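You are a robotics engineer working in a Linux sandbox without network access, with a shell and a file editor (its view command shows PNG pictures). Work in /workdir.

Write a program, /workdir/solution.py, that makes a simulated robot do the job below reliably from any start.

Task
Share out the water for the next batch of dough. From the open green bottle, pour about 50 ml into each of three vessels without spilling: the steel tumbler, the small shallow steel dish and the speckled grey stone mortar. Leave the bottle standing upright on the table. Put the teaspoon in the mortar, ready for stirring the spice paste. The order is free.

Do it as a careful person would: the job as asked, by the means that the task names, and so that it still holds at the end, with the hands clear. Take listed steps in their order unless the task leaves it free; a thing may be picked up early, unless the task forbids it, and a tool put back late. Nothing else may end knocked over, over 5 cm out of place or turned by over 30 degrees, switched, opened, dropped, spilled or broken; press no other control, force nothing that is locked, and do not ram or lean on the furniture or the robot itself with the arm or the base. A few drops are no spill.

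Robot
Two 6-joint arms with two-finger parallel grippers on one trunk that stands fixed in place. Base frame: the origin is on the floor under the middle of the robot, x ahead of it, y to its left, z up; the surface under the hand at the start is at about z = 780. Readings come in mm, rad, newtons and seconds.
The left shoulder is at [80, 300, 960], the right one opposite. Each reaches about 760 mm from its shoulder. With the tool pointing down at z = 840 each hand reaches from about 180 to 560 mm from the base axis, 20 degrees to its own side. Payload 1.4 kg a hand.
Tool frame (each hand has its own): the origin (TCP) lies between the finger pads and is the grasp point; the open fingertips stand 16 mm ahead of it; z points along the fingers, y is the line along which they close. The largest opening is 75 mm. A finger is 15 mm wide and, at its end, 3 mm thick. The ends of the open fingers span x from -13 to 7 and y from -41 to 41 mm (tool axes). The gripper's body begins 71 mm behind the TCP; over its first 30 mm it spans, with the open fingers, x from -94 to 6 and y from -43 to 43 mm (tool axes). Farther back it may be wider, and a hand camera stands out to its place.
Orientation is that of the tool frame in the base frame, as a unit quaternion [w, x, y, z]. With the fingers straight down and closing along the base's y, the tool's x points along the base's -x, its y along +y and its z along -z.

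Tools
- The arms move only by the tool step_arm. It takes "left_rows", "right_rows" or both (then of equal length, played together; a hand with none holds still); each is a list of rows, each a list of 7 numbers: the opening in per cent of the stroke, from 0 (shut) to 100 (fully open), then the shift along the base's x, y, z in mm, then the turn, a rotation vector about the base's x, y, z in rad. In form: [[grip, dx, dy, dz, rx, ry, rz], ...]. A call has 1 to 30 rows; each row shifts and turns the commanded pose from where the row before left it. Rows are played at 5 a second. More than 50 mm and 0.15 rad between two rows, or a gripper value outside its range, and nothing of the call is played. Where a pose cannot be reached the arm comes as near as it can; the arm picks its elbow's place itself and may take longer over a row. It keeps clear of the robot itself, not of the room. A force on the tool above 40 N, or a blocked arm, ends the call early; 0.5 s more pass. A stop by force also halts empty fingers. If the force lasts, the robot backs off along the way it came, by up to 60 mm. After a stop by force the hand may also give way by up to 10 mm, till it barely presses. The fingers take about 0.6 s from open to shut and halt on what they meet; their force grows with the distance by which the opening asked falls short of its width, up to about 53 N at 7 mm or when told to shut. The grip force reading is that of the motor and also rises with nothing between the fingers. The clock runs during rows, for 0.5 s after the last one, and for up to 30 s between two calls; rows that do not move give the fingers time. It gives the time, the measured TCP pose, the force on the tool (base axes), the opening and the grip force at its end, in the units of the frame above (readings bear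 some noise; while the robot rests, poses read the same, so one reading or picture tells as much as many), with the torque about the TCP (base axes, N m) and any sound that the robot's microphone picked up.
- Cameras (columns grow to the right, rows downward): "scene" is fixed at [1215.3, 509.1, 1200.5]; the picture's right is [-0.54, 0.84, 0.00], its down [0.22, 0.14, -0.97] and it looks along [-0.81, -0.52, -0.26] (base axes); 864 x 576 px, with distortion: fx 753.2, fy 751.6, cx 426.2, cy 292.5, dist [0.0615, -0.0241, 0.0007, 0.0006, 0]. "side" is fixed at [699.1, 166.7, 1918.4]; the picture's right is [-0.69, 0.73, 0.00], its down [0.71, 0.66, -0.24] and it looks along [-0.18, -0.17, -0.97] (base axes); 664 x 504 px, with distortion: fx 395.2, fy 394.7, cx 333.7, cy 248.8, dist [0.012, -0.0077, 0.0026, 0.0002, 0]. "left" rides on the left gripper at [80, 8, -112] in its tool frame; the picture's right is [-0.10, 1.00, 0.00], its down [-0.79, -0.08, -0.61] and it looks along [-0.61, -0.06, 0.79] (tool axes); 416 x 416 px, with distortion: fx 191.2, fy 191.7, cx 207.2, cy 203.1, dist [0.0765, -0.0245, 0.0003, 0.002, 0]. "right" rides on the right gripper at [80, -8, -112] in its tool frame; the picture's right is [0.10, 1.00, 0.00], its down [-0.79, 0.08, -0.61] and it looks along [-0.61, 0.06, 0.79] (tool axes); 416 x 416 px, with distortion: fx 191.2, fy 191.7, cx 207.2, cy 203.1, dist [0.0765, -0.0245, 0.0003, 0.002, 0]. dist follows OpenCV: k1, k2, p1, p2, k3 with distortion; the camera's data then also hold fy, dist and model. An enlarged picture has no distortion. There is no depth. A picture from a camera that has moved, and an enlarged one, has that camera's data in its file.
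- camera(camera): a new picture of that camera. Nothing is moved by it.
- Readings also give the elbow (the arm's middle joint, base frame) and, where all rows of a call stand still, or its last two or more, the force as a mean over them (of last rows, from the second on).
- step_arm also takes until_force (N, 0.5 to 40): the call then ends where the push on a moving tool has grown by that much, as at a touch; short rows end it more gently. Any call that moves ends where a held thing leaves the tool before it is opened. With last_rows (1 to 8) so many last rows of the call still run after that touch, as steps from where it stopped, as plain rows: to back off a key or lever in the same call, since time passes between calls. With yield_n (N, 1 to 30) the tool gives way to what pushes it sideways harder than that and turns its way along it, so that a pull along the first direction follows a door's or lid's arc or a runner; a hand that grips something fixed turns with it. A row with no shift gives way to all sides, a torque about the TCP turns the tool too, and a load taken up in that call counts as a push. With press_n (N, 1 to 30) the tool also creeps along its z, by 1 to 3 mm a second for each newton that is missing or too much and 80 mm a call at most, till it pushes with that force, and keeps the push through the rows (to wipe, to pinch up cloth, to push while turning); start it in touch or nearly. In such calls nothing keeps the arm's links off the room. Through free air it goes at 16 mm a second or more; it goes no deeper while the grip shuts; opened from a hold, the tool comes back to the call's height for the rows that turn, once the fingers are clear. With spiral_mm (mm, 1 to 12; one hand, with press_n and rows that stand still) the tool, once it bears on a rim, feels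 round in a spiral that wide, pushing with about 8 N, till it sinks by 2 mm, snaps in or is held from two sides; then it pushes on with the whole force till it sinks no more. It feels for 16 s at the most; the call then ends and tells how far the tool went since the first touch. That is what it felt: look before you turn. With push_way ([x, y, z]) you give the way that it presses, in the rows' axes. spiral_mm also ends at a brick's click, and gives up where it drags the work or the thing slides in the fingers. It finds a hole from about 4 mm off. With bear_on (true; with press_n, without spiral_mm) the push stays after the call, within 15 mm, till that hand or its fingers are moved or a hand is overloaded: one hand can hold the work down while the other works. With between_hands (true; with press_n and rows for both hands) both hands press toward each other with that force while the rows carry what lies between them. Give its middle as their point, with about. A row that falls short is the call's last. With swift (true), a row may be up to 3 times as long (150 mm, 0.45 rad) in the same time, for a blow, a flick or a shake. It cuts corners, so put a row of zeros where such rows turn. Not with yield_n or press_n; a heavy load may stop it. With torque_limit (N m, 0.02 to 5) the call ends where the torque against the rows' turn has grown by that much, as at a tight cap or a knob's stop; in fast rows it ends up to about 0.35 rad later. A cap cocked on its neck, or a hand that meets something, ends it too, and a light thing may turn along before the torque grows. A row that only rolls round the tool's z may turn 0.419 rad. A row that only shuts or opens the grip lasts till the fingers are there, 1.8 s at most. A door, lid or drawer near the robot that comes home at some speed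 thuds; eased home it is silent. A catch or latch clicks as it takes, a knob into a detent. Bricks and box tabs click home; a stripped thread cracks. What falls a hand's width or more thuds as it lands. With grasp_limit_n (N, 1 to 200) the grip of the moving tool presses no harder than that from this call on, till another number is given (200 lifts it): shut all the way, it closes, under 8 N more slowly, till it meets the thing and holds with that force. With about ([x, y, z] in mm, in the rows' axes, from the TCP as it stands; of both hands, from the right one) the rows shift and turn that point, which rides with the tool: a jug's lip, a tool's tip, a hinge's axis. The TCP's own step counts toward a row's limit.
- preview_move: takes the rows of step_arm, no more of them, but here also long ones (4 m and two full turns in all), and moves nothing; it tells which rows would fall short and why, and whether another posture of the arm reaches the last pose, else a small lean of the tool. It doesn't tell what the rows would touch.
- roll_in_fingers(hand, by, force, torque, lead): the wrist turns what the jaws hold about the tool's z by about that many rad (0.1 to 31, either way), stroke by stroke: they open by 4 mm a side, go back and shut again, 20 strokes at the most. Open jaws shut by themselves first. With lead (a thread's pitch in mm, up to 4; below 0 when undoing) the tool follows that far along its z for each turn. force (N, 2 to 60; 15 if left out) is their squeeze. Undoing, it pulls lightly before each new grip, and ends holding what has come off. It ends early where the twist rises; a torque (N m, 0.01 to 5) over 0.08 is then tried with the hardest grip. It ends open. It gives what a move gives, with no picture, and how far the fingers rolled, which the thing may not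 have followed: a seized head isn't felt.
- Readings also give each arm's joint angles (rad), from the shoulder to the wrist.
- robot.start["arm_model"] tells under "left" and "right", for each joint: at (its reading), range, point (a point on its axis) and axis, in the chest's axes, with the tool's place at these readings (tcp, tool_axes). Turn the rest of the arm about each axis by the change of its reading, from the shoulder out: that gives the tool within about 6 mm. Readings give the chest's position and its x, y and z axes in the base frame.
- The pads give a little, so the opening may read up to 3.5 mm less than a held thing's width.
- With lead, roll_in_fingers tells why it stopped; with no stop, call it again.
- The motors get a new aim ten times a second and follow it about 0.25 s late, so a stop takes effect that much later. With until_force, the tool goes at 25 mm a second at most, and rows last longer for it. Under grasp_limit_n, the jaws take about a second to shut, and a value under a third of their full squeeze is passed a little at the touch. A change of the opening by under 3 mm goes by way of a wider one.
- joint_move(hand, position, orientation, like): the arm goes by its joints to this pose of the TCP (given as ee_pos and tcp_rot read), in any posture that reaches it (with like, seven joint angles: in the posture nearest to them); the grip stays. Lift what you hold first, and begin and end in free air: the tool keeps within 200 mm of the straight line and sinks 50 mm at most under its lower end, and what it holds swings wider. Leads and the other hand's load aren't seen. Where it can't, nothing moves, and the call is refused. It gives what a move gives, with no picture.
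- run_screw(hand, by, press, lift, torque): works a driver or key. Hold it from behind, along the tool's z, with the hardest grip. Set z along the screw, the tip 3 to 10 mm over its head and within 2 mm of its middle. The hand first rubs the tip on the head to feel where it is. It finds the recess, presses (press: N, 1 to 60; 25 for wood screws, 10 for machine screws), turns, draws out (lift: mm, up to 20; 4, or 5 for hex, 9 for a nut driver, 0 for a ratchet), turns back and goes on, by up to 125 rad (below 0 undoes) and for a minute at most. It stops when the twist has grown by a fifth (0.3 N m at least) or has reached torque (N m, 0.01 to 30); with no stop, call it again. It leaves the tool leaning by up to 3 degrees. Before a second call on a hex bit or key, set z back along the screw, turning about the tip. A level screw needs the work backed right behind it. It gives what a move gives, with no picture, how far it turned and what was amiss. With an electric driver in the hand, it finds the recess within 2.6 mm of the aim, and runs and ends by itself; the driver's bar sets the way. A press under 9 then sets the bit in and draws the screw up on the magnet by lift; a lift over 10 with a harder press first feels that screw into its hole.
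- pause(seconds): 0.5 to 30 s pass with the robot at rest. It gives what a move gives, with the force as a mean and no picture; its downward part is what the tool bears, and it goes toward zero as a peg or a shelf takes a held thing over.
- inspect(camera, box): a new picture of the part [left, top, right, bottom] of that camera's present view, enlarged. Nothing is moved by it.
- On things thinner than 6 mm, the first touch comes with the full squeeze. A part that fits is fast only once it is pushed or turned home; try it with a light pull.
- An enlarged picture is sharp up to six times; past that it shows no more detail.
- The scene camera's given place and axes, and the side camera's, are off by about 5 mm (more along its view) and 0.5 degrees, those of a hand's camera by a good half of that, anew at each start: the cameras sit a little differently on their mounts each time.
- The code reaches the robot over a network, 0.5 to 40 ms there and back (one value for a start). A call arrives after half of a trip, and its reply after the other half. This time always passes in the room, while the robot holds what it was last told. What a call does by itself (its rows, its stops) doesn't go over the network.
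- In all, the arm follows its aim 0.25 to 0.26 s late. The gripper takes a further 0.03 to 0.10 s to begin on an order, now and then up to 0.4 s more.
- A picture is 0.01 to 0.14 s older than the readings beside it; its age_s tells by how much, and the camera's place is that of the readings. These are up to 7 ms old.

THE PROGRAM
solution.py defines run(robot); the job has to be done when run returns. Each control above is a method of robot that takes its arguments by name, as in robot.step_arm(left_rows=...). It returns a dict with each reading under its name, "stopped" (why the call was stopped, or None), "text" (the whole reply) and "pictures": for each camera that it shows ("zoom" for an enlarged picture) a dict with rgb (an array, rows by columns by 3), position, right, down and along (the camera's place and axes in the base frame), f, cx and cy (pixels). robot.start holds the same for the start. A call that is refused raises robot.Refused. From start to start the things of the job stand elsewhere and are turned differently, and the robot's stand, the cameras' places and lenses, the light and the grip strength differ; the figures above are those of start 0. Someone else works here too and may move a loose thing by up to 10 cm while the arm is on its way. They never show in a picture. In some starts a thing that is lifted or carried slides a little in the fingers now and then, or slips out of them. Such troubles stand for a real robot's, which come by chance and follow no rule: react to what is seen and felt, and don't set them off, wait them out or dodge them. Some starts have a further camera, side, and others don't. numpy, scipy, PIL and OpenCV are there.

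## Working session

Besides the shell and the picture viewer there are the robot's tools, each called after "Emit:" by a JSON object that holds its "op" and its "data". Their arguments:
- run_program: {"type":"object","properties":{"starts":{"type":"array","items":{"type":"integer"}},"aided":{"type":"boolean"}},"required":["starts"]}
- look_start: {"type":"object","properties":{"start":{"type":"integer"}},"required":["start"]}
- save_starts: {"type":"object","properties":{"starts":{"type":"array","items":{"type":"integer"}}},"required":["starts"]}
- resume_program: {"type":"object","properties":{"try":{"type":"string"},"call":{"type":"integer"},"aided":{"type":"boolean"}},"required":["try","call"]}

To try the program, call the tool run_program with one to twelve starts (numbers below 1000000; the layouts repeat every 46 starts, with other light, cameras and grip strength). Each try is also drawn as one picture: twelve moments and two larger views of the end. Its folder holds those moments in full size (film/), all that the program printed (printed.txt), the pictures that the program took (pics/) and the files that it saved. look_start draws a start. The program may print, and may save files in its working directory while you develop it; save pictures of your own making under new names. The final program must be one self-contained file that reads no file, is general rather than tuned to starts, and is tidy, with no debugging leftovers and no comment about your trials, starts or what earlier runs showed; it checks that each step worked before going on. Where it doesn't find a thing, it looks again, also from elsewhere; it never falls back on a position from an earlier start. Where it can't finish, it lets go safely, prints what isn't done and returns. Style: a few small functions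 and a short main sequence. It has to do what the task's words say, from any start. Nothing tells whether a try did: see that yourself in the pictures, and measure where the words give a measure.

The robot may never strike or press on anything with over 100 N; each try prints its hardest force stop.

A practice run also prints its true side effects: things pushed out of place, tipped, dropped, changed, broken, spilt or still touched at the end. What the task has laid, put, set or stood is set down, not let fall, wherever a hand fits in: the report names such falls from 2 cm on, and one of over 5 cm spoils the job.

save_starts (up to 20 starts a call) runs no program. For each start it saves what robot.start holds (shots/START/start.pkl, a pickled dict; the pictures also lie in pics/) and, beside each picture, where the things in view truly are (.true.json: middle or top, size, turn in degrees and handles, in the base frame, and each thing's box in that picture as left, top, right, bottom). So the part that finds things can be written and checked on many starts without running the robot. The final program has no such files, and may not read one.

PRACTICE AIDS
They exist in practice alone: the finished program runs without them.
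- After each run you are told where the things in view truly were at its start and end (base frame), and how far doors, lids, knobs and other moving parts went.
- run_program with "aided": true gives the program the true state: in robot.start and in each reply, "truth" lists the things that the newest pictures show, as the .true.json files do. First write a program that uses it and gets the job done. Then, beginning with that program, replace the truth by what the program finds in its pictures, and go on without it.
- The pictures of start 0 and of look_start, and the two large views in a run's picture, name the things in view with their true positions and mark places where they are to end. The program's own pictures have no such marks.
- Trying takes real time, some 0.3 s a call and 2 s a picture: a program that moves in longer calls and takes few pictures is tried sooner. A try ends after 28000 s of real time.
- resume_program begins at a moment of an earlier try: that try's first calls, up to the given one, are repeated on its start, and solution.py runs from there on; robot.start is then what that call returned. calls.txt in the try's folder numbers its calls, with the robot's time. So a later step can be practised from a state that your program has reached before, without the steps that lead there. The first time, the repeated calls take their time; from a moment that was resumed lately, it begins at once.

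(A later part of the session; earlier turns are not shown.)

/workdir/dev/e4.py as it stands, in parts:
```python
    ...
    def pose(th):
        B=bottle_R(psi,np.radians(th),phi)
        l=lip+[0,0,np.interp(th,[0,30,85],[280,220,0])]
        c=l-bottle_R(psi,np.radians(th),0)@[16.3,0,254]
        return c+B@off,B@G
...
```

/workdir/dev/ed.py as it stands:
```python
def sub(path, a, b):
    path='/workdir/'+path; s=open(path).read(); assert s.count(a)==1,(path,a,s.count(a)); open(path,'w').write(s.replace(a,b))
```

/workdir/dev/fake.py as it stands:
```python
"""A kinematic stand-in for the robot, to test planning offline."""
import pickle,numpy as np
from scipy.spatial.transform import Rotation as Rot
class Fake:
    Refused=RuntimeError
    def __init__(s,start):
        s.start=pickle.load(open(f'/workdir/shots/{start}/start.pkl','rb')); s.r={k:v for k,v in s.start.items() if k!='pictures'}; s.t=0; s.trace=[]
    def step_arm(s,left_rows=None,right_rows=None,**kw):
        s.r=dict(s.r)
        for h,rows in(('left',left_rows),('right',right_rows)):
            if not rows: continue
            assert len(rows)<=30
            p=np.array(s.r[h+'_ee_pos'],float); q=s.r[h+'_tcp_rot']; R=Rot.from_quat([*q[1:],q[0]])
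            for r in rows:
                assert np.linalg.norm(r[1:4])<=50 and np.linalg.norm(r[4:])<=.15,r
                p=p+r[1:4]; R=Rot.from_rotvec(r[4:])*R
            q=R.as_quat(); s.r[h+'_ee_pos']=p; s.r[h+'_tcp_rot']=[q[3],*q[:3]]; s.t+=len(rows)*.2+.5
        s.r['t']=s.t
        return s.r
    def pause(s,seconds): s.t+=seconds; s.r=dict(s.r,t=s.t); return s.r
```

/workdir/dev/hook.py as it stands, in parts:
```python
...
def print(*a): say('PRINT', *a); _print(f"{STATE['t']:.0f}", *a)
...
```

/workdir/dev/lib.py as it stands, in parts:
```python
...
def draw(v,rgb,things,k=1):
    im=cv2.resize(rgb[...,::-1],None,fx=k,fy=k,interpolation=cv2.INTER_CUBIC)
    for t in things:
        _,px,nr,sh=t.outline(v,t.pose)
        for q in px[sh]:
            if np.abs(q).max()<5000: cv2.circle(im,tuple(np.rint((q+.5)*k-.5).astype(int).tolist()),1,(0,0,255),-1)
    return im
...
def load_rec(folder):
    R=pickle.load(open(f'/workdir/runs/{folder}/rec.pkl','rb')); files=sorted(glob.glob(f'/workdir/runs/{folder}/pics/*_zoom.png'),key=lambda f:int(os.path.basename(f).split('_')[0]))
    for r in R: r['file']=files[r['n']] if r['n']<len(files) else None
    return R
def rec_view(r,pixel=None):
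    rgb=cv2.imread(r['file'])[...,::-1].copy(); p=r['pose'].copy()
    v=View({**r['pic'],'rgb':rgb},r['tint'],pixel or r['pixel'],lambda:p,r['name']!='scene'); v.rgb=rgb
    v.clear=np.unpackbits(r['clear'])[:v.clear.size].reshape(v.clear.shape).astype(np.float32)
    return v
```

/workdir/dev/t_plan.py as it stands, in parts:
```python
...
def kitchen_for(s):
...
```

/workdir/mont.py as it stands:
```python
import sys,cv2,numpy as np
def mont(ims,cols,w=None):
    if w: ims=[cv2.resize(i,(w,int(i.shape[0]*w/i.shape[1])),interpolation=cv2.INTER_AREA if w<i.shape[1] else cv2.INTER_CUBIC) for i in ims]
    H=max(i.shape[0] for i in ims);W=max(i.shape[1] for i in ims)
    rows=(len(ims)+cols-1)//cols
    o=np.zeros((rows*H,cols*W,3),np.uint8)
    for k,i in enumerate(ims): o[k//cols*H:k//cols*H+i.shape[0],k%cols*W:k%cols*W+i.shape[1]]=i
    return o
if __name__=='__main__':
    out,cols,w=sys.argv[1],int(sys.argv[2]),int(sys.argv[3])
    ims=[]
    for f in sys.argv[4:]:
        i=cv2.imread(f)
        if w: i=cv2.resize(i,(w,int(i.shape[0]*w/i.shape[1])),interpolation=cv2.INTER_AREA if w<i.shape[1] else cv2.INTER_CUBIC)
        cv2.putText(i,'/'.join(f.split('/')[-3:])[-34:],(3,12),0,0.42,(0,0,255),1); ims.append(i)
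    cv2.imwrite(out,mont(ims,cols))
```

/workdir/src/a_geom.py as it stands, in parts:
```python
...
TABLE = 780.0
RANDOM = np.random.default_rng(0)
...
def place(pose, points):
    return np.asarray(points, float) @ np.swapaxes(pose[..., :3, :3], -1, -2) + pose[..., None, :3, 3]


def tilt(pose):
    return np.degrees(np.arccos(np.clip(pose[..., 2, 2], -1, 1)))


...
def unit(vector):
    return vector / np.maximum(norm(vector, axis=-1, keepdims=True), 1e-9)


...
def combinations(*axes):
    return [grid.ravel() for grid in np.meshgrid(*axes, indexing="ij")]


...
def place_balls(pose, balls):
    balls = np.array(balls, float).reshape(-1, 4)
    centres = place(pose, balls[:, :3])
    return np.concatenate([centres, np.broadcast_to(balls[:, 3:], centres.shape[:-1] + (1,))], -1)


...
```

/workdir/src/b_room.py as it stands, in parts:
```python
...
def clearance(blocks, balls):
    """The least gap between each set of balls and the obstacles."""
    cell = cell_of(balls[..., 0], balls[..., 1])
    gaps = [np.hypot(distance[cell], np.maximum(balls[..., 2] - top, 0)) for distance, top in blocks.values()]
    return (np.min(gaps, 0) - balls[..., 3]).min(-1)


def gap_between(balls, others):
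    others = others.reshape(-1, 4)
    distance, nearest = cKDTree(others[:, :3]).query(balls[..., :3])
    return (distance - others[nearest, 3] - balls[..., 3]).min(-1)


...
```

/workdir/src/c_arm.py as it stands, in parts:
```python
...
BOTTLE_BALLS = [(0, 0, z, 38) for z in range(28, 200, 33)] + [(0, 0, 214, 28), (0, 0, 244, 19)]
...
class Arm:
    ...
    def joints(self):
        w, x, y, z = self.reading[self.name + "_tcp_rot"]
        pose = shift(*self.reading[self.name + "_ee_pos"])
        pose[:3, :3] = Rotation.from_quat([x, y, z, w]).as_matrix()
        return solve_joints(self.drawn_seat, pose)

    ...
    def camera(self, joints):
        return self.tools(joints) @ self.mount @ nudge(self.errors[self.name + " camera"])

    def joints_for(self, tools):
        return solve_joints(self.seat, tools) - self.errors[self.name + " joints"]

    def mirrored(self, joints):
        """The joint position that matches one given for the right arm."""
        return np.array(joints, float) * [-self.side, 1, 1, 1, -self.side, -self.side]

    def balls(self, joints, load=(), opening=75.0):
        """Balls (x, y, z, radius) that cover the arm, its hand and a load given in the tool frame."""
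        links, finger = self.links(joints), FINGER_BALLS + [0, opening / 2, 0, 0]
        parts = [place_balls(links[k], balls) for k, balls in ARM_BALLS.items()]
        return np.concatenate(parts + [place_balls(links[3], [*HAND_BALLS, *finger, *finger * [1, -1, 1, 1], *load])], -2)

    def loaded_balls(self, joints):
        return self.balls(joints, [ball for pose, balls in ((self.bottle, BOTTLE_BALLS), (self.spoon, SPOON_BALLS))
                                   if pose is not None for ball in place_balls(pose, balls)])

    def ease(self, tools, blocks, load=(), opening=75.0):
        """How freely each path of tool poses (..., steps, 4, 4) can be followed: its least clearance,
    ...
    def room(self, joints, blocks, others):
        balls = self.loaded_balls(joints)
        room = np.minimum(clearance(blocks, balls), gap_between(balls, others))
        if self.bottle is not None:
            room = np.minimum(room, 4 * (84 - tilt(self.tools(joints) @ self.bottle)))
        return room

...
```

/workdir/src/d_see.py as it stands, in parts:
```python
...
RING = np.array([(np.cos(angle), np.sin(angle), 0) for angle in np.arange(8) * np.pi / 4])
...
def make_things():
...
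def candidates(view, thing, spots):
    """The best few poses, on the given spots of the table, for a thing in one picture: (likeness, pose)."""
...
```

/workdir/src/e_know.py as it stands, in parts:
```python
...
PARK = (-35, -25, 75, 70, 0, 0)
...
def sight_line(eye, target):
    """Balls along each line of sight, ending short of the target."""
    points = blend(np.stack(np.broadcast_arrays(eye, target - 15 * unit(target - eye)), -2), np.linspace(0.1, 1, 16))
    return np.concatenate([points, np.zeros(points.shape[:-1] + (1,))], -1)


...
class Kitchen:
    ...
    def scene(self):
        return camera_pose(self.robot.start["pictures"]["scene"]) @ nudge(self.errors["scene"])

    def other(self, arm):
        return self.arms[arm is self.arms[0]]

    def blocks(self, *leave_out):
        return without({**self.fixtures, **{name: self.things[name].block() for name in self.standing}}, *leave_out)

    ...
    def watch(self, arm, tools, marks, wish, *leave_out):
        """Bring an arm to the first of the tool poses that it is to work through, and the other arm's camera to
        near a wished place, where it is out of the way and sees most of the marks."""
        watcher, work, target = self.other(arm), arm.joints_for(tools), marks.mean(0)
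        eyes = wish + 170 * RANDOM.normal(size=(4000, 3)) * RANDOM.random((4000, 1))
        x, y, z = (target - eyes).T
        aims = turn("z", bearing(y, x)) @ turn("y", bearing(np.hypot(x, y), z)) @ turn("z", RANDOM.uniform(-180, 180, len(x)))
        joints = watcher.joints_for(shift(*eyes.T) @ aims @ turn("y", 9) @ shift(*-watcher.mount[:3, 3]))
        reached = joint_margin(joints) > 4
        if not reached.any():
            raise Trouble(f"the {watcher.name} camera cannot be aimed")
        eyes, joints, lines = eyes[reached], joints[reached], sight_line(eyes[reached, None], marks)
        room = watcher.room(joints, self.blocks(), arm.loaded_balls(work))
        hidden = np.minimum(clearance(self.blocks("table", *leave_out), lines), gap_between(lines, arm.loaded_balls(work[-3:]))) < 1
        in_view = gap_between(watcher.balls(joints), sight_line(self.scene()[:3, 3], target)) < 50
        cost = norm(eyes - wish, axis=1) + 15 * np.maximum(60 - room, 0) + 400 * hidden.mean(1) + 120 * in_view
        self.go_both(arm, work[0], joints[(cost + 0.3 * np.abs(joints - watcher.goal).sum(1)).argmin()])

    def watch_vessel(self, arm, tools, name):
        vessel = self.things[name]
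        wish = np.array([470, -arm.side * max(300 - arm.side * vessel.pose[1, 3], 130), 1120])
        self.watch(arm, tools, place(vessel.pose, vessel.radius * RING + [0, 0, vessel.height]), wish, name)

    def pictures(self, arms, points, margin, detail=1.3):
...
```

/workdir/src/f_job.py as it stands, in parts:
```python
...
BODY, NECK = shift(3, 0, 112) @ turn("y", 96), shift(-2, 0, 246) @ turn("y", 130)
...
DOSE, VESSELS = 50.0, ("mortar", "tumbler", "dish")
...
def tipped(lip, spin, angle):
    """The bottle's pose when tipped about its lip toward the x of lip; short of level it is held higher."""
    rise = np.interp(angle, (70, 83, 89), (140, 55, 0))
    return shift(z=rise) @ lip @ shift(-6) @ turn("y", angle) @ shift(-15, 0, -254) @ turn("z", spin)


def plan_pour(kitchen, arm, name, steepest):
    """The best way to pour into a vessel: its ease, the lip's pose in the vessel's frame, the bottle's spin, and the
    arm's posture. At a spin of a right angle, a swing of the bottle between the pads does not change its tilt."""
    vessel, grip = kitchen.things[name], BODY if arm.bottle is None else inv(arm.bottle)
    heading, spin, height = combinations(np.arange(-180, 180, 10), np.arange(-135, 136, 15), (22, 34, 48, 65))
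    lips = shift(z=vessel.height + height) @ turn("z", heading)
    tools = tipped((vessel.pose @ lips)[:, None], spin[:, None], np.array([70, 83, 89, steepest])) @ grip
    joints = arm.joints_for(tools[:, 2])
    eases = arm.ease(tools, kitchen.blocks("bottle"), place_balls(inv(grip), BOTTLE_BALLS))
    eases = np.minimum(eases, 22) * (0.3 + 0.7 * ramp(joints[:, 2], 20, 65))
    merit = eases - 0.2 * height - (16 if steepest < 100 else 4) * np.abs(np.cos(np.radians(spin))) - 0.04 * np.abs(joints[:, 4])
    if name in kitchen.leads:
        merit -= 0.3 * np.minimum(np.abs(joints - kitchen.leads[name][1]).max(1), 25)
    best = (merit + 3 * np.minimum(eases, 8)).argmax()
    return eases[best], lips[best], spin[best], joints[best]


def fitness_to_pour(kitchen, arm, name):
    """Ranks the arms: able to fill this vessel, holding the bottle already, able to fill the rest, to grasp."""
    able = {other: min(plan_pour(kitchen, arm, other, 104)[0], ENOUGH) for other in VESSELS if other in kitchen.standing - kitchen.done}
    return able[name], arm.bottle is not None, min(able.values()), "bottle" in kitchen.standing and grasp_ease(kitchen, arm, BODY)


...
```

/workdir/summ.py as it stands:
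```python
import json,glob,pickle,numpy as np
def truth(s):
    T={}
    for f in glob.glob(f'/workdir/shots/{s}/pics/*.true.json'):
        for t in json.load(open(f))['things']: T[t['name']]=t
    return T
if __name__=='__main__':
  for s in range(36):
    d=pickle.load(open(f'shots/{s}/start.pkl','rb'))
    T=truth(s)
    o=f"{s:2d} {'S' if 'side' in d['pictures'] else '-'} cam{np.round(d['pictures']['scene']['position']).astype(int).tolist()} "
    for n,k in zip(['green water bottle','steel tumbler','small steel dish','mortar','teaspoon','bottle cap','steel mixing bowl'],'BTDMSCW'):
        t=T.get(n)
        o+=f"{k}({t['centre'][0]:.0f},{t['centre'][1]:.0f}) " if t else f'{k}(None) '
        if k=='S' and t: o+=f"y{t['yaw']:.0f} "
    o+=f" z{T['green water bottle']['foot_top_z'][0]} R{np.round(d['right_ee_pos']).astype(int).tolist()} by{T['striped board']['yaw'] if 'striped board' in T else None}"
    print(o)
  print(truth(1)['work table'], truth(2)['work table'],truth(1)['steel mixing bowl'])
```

View /workdir/v/a.png

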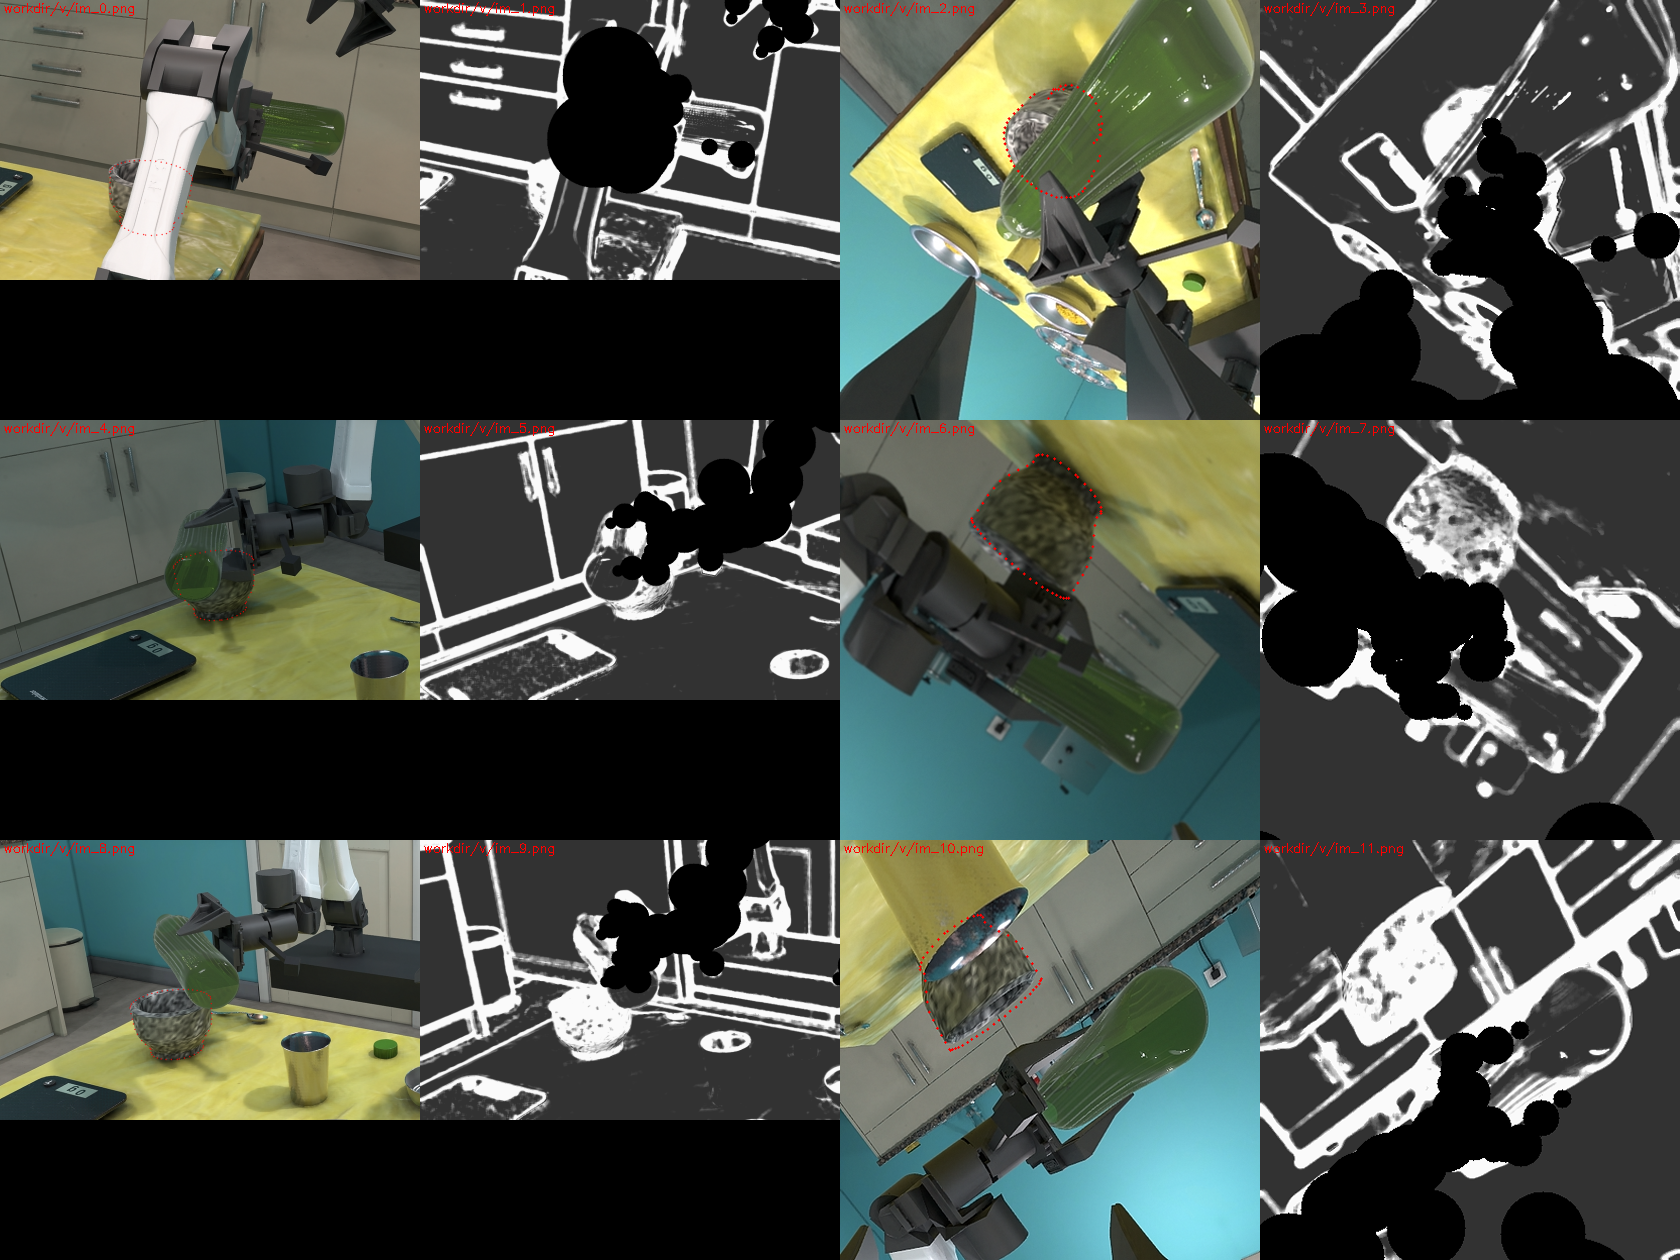

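```bash
cd /workdir && cat > dev/t_watch.py <<'E'
import lib, t_plan
from t_plan import *
out=[]
for s in range(int(sys.argv[1]),36,2):
    k=kitchen_for(s); k.go_both=lambda arm,j,oj:out.append(oj); line=f'{s:2d}'
    for a in k.arms: a.goal=a.mirrored(PARK)
    arm=max(k.arms,key=lambda a:fitness_to_pour(k,a,'mortar')); arm.bottle=inv(BODY); k.standing.discard('bottle'); t0=time.time()
    for n,st in(('mortar',95),('tumbler',98),('dish',104)):
        e,lip,sp,_=plan_pour(k,arm,n,st); v=k.things[n]
        tools=tipped(v.pose@lip,sp,np.array([70,83,89,st],float))@BODY
        k.watch_vessel(arm,tools,n); w=k.other(arm); eye=w.camera(out[-1])[:3,3]
        marks=place(v.pose,np.vstack([v.radius*RING+[0,0,v.height],.7*v.radius*RING+[0,0,8]]))
        L=sight_line(eye[None],marks); W=arm.loaded_balls(arm.joints_for(tools[1:3]))
        hid=np.minimum(clearance(k.blocks('table',n),L),gap_between(L,W))<1
        bot=place(tools[2]@inv(BODY),[(0,0,127)])[0]; ax=(tools[2]@inv(BODY))[:3,2]
        line+=f' | {n[0]} hid {hid[:8].sum()}+{hid[8:].sum()} d {norm(eye-marks.mean(0)):3.0f} z {eye[2]-TABLE:3.0f} ax {np.degrees(np.arccos(abs(unit(bot-eye)@ax))):2.0f} room {w.room(out[-1][None],k.blocks(),arm.loaded_balls(arm.joints_for(tools)))[0]:3.0f}'
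    print(line,f'{time.time()-t0:.1f}',flush=True)
E
(python3 dev/t_watch.py 0 > v/d1.txt 2>&1 &  python3 dev/t_watch.py 1 > v/d2.txt 2>&1; wait); sort -n v/d1.txt v/d2.txt
```

```text
 0 | m hid 0+0 d 578 z 166 ax 67 room  95 | t hid 0+0 d 418 z 340 ax 33 room  98 | d hid 1+0 d 373 z 273 ax 88 room  86 2.1
 1 | m hid 0+0 d 328 z 291 ax 26 room  63 | t hid 0+0 d 444 z 340 ax 23 room  87 | d hid 0+0 d 439 z 340 ax 35 room  80 1.5
 2 | m hid 0+0 d 685 z 340 ax 61 room  93 | t hid 8+8 d 465 z 335 ax 42 room  60 | d hid 2+1 d 448 z 319 ax 76 room  86 2.3
 3 | m hid 0+0 d 678 z 182 ax 66 room  93 | t hid 5+4 d 501 z 368 ax 46 room  65 | d hid 0+0 d 389 z 299 ax 38 room  92 2.1
 4 | m hid 0+0 d 584 z 182 ax 66 room 100 | t hid 0+0 d 505 z 340 ax 34 room  92 | d hid 0+0 d 399 z 336 ax 45 room  95 2.0
 5 | m hid 0+0 d 610 z 165 ax 70 room  84 | t hid 0+0 d 426 z 340 ax 23 room  98 | d hid 4+4 d 305 z 249 ax 81 room  72 1.9
 6 | m hid 0+0 d 605 z 340 ax 23 room  99 | t hid 0+0 d 476 z 340 ax 30 room  87 | d hid 0+0 d 437 z 342 ax 38 room  91 2.0
 7 | m hid 0+0 d 317 z 303 ax 29 room  89 | t hid 0+0 d 444 z 340 ax 24 room  87 | d hid 0+0 d 430 z 339 ax 39 room  76 1.6
 8 | m hid 1+0 d 619 z 178 ax 61 room  99 | t hid 8+7 d 483 z 349 ax 47 room  60 | d hid 3+2 d 406 z 315 ax 82 room  74 1.8
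 9 | m hid 1+0 d 675 z 196 ax 67 room  97 | t hid 0+0 d 464 z 340 ax 27 room  93 | d hid 2+2 d 443 z 299 ax 67 room  72 2.0
10 | m hid 3+0 d 311 z 292 ax 89 room  39 | t hid 0+0 d 433 z 342 ax 27 room  98 | d hid 4+4 d 449 z 349 ax 63 room  62 1.5
11 | m hid 0+0 d 648 z 339 ax 23 room  94 | t hid 1+0 d 539 z 115 ax 20 room  73 | d hid 4+4 d 440 z 351 ax 70 room  68 1.7
12 | m hid 0+0 d 616 z 176 ax 63 room 100 | t hid 8+8 d 498 z 425 ax 59 room  66 | d hid 2+0 d 389 z 256 ax 75 room  61 1.8
13 | m hid 0+0 d 645 z 340 ax 18 room  94 | t hid 8+8 d 466 z 337 ax 41 room  64 | d hid 4+4 d 450 z 350 ax 69 room  62 1.9
14 | m hid 0+0 d 627 z 340 ax 19 room  97 | t hid 8+8 d 490 z 358 ax 46 room  65 | d hid 0+0 d 387 z 304 ax 41 room  93 1.9
15 | m hid 0+0 d 523 z 169 ax 64 room  85 | t hid 0+0 d 484 z 340 ax 36 room  91 | d hid 0+0 d 442 z 340 ax 32 room  99 2.1
16 | m hid 0+1 d 605 z 340 ax 15 room  98 | t hid 8+8 d 482 z 361 ax 52 room  63 | d hid 2+2 d 430 z 289 ax 67 room  65 2.2
17 | m hid 0+0 d 432 z 338 ax 21 room  99 | t hid 8+8 d 609 z 340 ax 44 room  91 | d hid 5+7 d 591 z 340 ax 36 room  98 1.9
18 | m hid 0+0 d 367 z 316 ax 25 room  87 | t hid 8+8 d 504 z 376 ax 47 room  77 | d hid 2+1 d 442 z 323 ax 81 room  72 1.5
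19 | m hid 0+0 d 557 z 174 ax 67 room  92 | t hid 5+3 d 455 z 365 ax 57 room  59 | d hid 4+3 d 314 z 267 ax 89 room  49 1.6
20 | m hid 1+0 d 804 z 233 ax 49 room  94 | t hid 0+0 d 464 z 340 ax 33 room  95 | d hid 4+4 d 444 z 340 ax 66 room  61 2.0
21 | m hid 0+0 d 686 z 339 ax 27 room  98 | t hid 0+0 d 448 z 339 ax 22 room  95 | d hid 2+2 d 428 z 276 ax 66 room  65 2.2
22 | m hid 0+0 d 641 z 339 ax 13 room  95 | t hid 8+8 d 482 z 345 ax 49 room  66 | d hid 2+0 d 390 z 294 ax 86 room  87 1.6
23 | m hid 0+0 d 532 z 339 ax 29 room  94 | t hid 8+8 d 480 z 341 ax 45 room  61 | d hid 0+0 d 375 z 261 ax 42 room  91 1.3
24 | m hid 0+2 d 553 z 131 ax 59 room 100 | t hid 7+8 d 503 z 450 ax 78 room  88 | d hid 2+1 d 434 z 330 ax 84 room  90 2.1
25 | m hid 0+0 d 465 z 103 ax 18 room  65 | t hid 8+8 d 497 z 340 ax 51 room  78 | d hid 2+1 d 428 z 304 ax 78 room  88 2.0
26 | m hid 0+0 d 761 z 200 ax 61 room  88 | t hid 0+0 d 432 z 340 ax 27 room  98 | d hid 2+0 d 340 z 250 ax 88 room  61 2.6
27 | m hid 0+0 d 682 z 202 ax 69 room  89 | t hid 8+8 d 505 z 378 ax 44 room  85 | d hid 2+0 d 383 z 260 ax 78 room  67 2.0
28 | m hid 0+0 d 673 z 340 ax 25 room  95 | t hid 8+8 d 500 z 414 ax 54 room  66 | d hid 3+2 d 351 z 254 ax 77 room  61 2.3
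29 | m hid 0+0 d 556 z 155 ax 61 room  95 | t hid 0+0 d 490 z 340 ax 30 room  90 | d hid 0+0 d 367 z 296 ax 42 room  88 2.7
30 | m hid 0+0 d 600 z 340 ax 15 room  98 | t hid 0+0 d 467 z 340 ax 33 room  95 | d hid 2+0 d 420 z 308 ax 81 room  89 2.2
31 | m hid 0+0 d 642 z 340 ax 16 room  99 | t hid 0+0 d 417 z 340 ax 71 room  99 | d hid 2+1 d 413 z 286 ax 76 room  86 1.9
32 | m hid 0+0 d 529 z 340 ax 28 room  95 | t hid 8+8 d 492 z 372 ax 45 room  69 | d hid 0+0 d 322 z 249 ax 43 room  65 2.3
33 | m hid 0+0 d 647 z 340 ax 24 room  97 | t hid 8+7 d 496 z 360 ax 46 room  72 | d hid 3+2 d 440 z 332 ax 74 room  88 2.2
34 | m hid 0+0 d 564 z 166 ax 67 room  95 | t hid 0+0 d 471 z 340 ax 34 room  90 | d hid 0+0 d 376 z 288 ax 42 room  93 1.9
35 | m hid 0+0 d 748 z 135 ax 34 room  83 | t hid 4+0 d 485 z 317 ax 41 room  62 | d hid 0+0 d 394 z 303 ax 44 room  94 1.9
```

```bash
cd /workdir && cat > dev/t_own2.py <<'E'
from lib import *
th=make_things(); files=[]
for name in ('013_start17','013_start33','013_start3','013_start18'):
    R=load_rec(name); seen=set()
    for r in R:
        if r['by'][-2:]==['tip','examine_grip'] and r['name']!='scene' and r['tools'][r['name']][1] is not None:
            T,B,_=r['tools'][r['name']]
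            if not 87<tilt(T@B)<90.5: continue
            lip=place(T@B,[(0,0,254)])[0]; n=min(VESSELS,key=lambda n:norm(r['things'][n][:2,3]-lip[:2]))
            if n in seen: continue
            seen.add(n); v=rec_view(r); t=th[n]; t.pose=r['things'][n]
            c=candidates(v,t,place(t.pose,np.c_[tuple(combinations(range(-20,21,2),range(-20,21,2),[0]))]))
            print(name,n,[(round(float(s),2),(p-t.pose)[:2,3]) for s,p in c][:2])
            f=f'/workdir/v/im_{len(files)}.png'; cv2.imwrite(f,draw(v,v.rgb,[t])); files.append(f)
os.system('cd /workdir; python3 mont.py v/a.png 4 420 '+' '.join(files[:12]))
E
python3 dev/t_own2.py
```

```text
013_start17 mortar []
013_start17 tumbler []
013_start17 dish []
013_start33 mortar []
013_start33 tumbler []
013_start33 dish []
013_start3 mortar []
013_start3 tumbler []
013_start3 dish []
013_start18 mortar []
013_start18 tumbler []
013_start18 dish []
```

View /workdir/v/a.png

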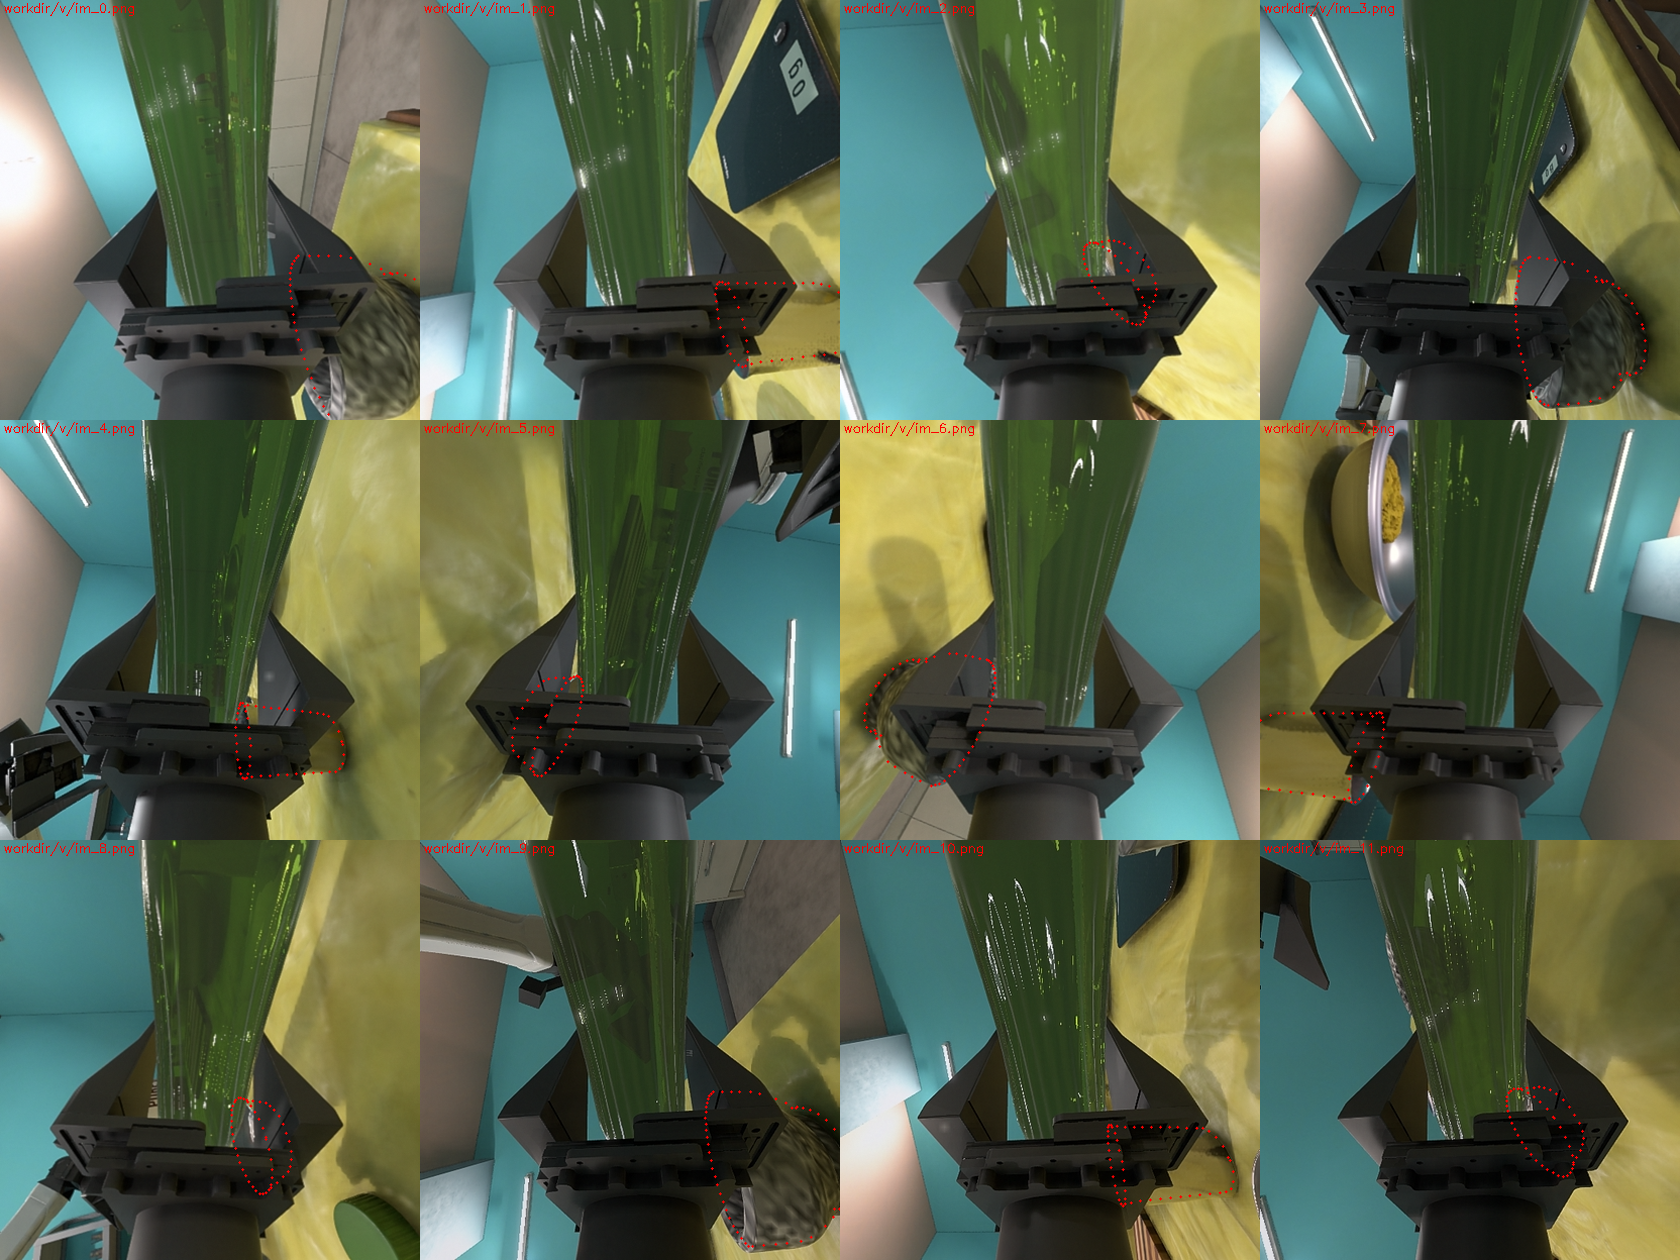

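```bash
cd /workdir && python3 - <<'E'
import sys; sys.path.insert(0,'dev')
from ed import sub
sub('src/e_know.py','''        eyes = wish + 170 * RANDOM.normal(size=(4000, 3)) * RANDOM.random((4000, 1))''','''        eyes = wish + 200 * RANDOM.normal(size=(5000, 3)) * RANDOM.random((5000, 1))''')
sub('src/e_know.py','''400 * hidden.mean(1)''','''600 * hidden.mean(1)''')
sub('src/e_know.py','''    def watch_vessel(self, arm, tools, name):
        vessel = self.things[name]
        wish = np.array([470, -arm.side * max(300 - arm.side * vessel.pose[1, 3], 130), 1120])
        self.watch(arm, tools, place(vessel.pose, vessel.radius * RING + [0, 0, vessel.height]), wish, name)
''','''    def outlook(self, arm, name):
        """Marks round a vessel's rim and foot, and a place for the other arm's camera while this arm works there."""
        vessel = self.things[name]
        marks = vessel.radius * np.vstack([RING + [0, 0, vessel.height / vessel.radius], 0.7 * RING[::2]])
        return place(vessel.pose, marks), np.array([470, -arm.side * max(300 - arm.side * vessel.pose[1, 3], 130), 1120])

    def watch_vessel(self, arm, tools, name):
        self.watch(arm, tools, *self.outlook(arm, name), name)

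    def blindness(self, arm, name, balls):
        """How much of a vessel these balls hide from the scene camera and the watching one, most if from both."""
        marks, eye = self.outlook(arm, name)
        hidden = (gap_between(sight_line(np.array([self.scene()[:3, 3], eye])[:, None], marks), balls) < 1).mean(1)
        return hidden.mean() + hidden.min()
''')
sub('src/f_job.py','''    eases = arm.ease(tools, kitchen.blocks("bottle"), place_balls(inv(grip), BOTTLE_BALLS))
''','''    load = place_balls(inv(grip), BOTTLE_BALLS)
    eases = arm.ease(tools, kitchen.blocks("bottle"), load)
''')
sub('src/f_job.py','''    best = (merit + 3 * np.minimum(eases, 8)).argmax()
''','''    merit += 3 * np.minimum(eases, 8)
    best = max(np.argsort(-merit)[:150], key=lambda k: merit[k] - 16 * kitchen.blindness(arm, name, arm.balls(joints[k], load)))
''')
sub('dev/t_watch.py',"""        line+=f' | {n[0]} hid {hid[:8].sum()}+{hid[8:].sum()} d {norm(eye-marks.mean(0)):3.0f} z {eye[2]-TABLE:3.0f} ax {np.degrees(np.arccos(abs(unit(bot-eye)@ax))):2.0f} room""",
"""        hs=(gap_between(sight_line(k.scene()[None,:3,3],marks),W)<1).sum()
        line+=f' | {n[0]} e{e:2.0f} s{sp:4d} h{lip[2,3]-v.height:2.0f} hid {hid[:8].sum()}+{hid[8:].sum()} sc {hs:2d} z {eye[2]-TABLE:3.0f} r""")
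E
(python3 dev/t_watch.py 0 > v/d1.txt 2>&1 &  python3 dev/t_watch.py 1 > v/d2.txt 2>&1; wait); sort -n v/d1.txt v/d2.txt
```

```text
 0 | m e20 s -90 h65 hid 0+0 sc  0 z 342 r  99 | t e22 s -90 h34 hid 0+0 sc  0 z 340 r  99 | d e22 s  75 h48 hid 2+0 sc  0 z 318 r  90 3.1
 1 | m e20 s -90 h65 hid 1+0 sc  0 z 252 r  58 | t e16 s  90 h48 hid 0+0 sc  1 z 340 r  87 | d e22 s  75 h48 hid 0+0 sc  0 z 340 r  82 2.0
 2 | m e17 s -90 h65 hid 0+0 sc  0 z 339 r  90 | t e21 s -90 h34 hid 0+0 sc  0 z 340 r  94 | d e22 s -75 h48 hid 0+0 sc  0 z 339 r  88 3.3
 3 | m e20 s -90 h65 hid 0+0 sc  0 z 341 r  98 | t e22 s -90 h48 hid 0+0 sc  0 z 340 r  98 | d e22 s  75 h48 hid 2+0 sc  0 z 243 r  54 2.7
 4 | m e20 s -90 h65 hid 0+0 sc  0 z 340 r  99 | t e22 s -90 h34 hid 0+0 sc  0 z 340 r  88 | d e22 s -75 h48 hid 0+0 sc  0 z 266 r  76 2.7
 5 | m e20 s -90 h65 hid 0+0 sc  0 z 340 r  99 | t e21 s -90 h34 hid 0+0 sc  0 z 341 r  96 | d e22 s -60 h48 hid 0+0 sc  0 z 266 r  76 3.4
 6 | m e22 s  75 h65 hid 0+0 sc  0 z 321 r  96 | t e21 s  90 h34 hid 4+0 sc  0 z 328 r  64 | d e22 s  75 h48 hid 1+0 sc  0 z 313 r  86 2.7
 7 | m e20 s -90 h65 hid 0+0 sc  0 z 248 r  59 | t e17 s -90 h48 hid 0+0 sc  0 z 342 r  90 | d e22 s -60 h48 hid 2+0 sc  0 z 330 r  71 2.0
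 8 | m e20 s -90 h65 hid 0+0 sc  0 z 341 r  97 | t e22 s -90 h48 hid 0+0 sc  0 z 340 r  91 | d e22 s -75 h48 hid 0+0 sc  0 z 320 r  87 2.5
 9 | m e20 s -90 h65 hid 0+0 sc  0 z 341 r  98 | t e21 s -90 h34 hid 0+0 sc  0 z 340 r  91 | d e22 s -75 h48 hid 0+0 sc  0 z 340 r  86 2.6
10 | m e20 s -90 h65 hid 4+0 sc  0 z 266 r  56 | t e22 s  90 h34 hid 0+0 sc  2 z 340 r  88 | d e22 s  75 h48 hid 0+0 sc  1 z 340 r  99 2.4
11 | m e22 s -75 h65 hid 0+0 sc  0 z 340 r  99 | t e20 s -90 h34 hid 0+0 sc  0 z 340 r  97 | d e22 s -75 h48 hid 0+0 sc  2 z 342 r  88 3.8
12 | m e20 s -90 h65 hid 0+0 sc  0 z 340 r  99 | t e21 s -90 h34 hid 0+0 sc  0 z 339 r  87 | d e22 s  75 h48 hid 2+0 sc  0 z 253 r  65 2.5
13 | m e21 s -90 h65 hid 0+0 sc  0 z 340 r  98 | t e22 s -90 h48 hid 0+0 sc  1 z 340 r  99 | d e22 s  75 h48 hid 3+2 sc  0 z 340 r  89 2.8
14 | m e21 s -90 h65 hid 0+0 sc  0 z 341 r  98 | t e21 s -90 h34 hid 0+0 sc  0 z 340 r  92 | d e22 s -75 h48 hid 0+0 sc  0 z 315 r  90 2.5
15 | m e22 s -75 h65 hid 0+0 sc  0 z 340 r  99 | t e22 s -90 h34 hid 0+0 sc  0 z 340 r  89 | d e22 s -75 h48 hid 0+0 sc  0 z 340 r  96 2.6
16 | m e20 s -90 h65 hid 0+1 sc  0 z 340 r  94 | t e22 s -90 h48 hid 0+0 sc  0 z 341 r  90 | d e22 s -75 h48 hid 0+0 sc  0 z 340 r  99 3.2
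17 | m e20 s  90 h65 hid 0+0 sc  3 z 340 r  99 | t e22 s  75 h34 hid 0+0 sc  0 z 341 r  97 | d e22 s   0 h48 hid 2+0 sc  0 z 338 r  99 3.3
18 | m e20 s -90 h65 hid 0+0 sc  0 z 248 r  73 | t e21 s  90 h48 hid 0+0 sc  4 z 342 r  98 | d e22 s  75 h48 hid 0+0 sc  0 z 340 r  78 2.1
19 | m e20 s -90 h65 hid 0+0 sc  0 z 340 r  94 | t e20 s -90 h34 hid 0+0 sc  1 z 339 r  99 | d e22 s -75 h48 hid 0+0 sc  0 z 291 r  89 2.1
20 | m e20 s -90 h65 hid 0+0 sc  0 z 340 r  96 | t e22 s -90 h34 hid 0+0 sc  0 z 340 r  95 | d e22 s -75 h48 hid 0+0 sc  0 z 340 r  98 2.8
21 | m e20 s -90 h65 hid 0+0 sc  0 z 339 r  97 | t e22 s -90 h34 hid 0+0 sc  0 z 340 r  97 | d e22 s -75 h48 hid 0+0 sc  0 z 340 r  98 3.2
22 | m e20 s -90 h65 hid 0+0 sc  0 z 340 r  95 | t e20 s -90 h34 hid 0+0 sc  0 z 339 r  96 | d e22 s  75 h48 hid 2+0 sc  0 z 311 r  89 2.3
23 | m e20 s -90 h65 hid 0+0 sc  0 z 340 r  97 | t e22 s -90 h48 hid 0+0 sc  0 z 341 r  94 | d e22 s -75 h48 hid 0+0 sc  2 z 260 r  69 2.2
24 | m e20 s -90 h65 hid 0+0 sc  0 z 340 r  99 | t e22 s -90 h48 hid 0+0 sc  0 z 340 r  93 | d e22 s  75 h48 hid 2+1 sc  0 z 332 r  91 2.3
25 | m e20 s -90 h65 hid 0+0 sc  0 z 340 r  98 | t e22 s -90 h48 hid 0+0 sc  0 z 340 r  91 | d e22 s -75 h48 hid 0+0 sc  0 z 340 r  88 2.9
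26 | m e20 s -90 h65 hid 0+0 sc  0 z 340 r  97 | t e22 s -90 h34 hid 0+0 sc  0 z 340 r  97 | d e22 s -75 h48 hid 0+0 sc  0 z 304 r  88 1.8
27 | m e20 s -90 h65 hid 0+0 sc  0 z 340 r  97 | t e21 s -90 h34 hid 0+0 sc  0 z 340 r  98 | d e22 s -75 h48 hid 0+0 sc  0 z 323 r  88 2.0
28 | m e20 s -90 h65 hid 0+0 sc  0 z 340 r  96 | t e21 s -90 h34 hid 0+0 sc  0 z 339 r  95 | d e22 s  75 h48 hid 4+3 sc  0 z 312 r  67 1.9
29 | m e20 s -90 h65 hid 0+0 sc  0 z 340 r  96 | t e20 s -90 h34 hid 0+0 sc  0 z 340 r  89 | d e22 s -75 h48 hid 0+0 sc  0 z 305 r  88 2.5
30 | m e20 s -90 h65 hid 0+0 sc  0 z 340 r  98 | t e22 s -90 h34 hid 0+0 sc  0 z 340 r  94 | d e22 s -75 h48 hid 0+0 sc  0 z 319 r  88 2.8
31 | m e20 s -90 h65 hid 0+0 sc  0 z 340 r  99 | t e22 s -75 h34 hid 0+0 sc  1 z 340 r  99 | d e21 s  75 h48 hid 2+0 sc  0 z 312 r  89 2.2
32 | m e20 s -90 h65 hid 0+0 sc  0 z 340 r  95 | t e22 s -90 h48 hid 0+0 sc  0 z 340 r  97 | d e22 s -75 h48 hid 0+0 sc  0 z 298 r  90 2.8
33 | m e22 s -75 h65 hid 0+0 sc  0 z 340 r  97 | t e22 s -90 h48 hid 0+0 sc  0 z 340 r  99 | d e22 s -60 h48 hid 0+0 sc  2 z 341 r  87 2.1
34 | m e20 s -90 h65 hid 0+0 sc  0 z 340 r  97 | t e22 s -90 h34 hid 0+0 sc  0 z 340 r  90 | d e22 s -75 h48 hid 0+0 sc  0 z 276 r  85 2.1
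35 | m e20 s -90 h65 hid 0+0 sc  0 z 340 r  98 | t e21 s -90 h34 hid 0+0 sc  0 z 340 r  96 | d e22 s -75 h48 hid 0+0 sc  0 z 306 r  87 2.2
```

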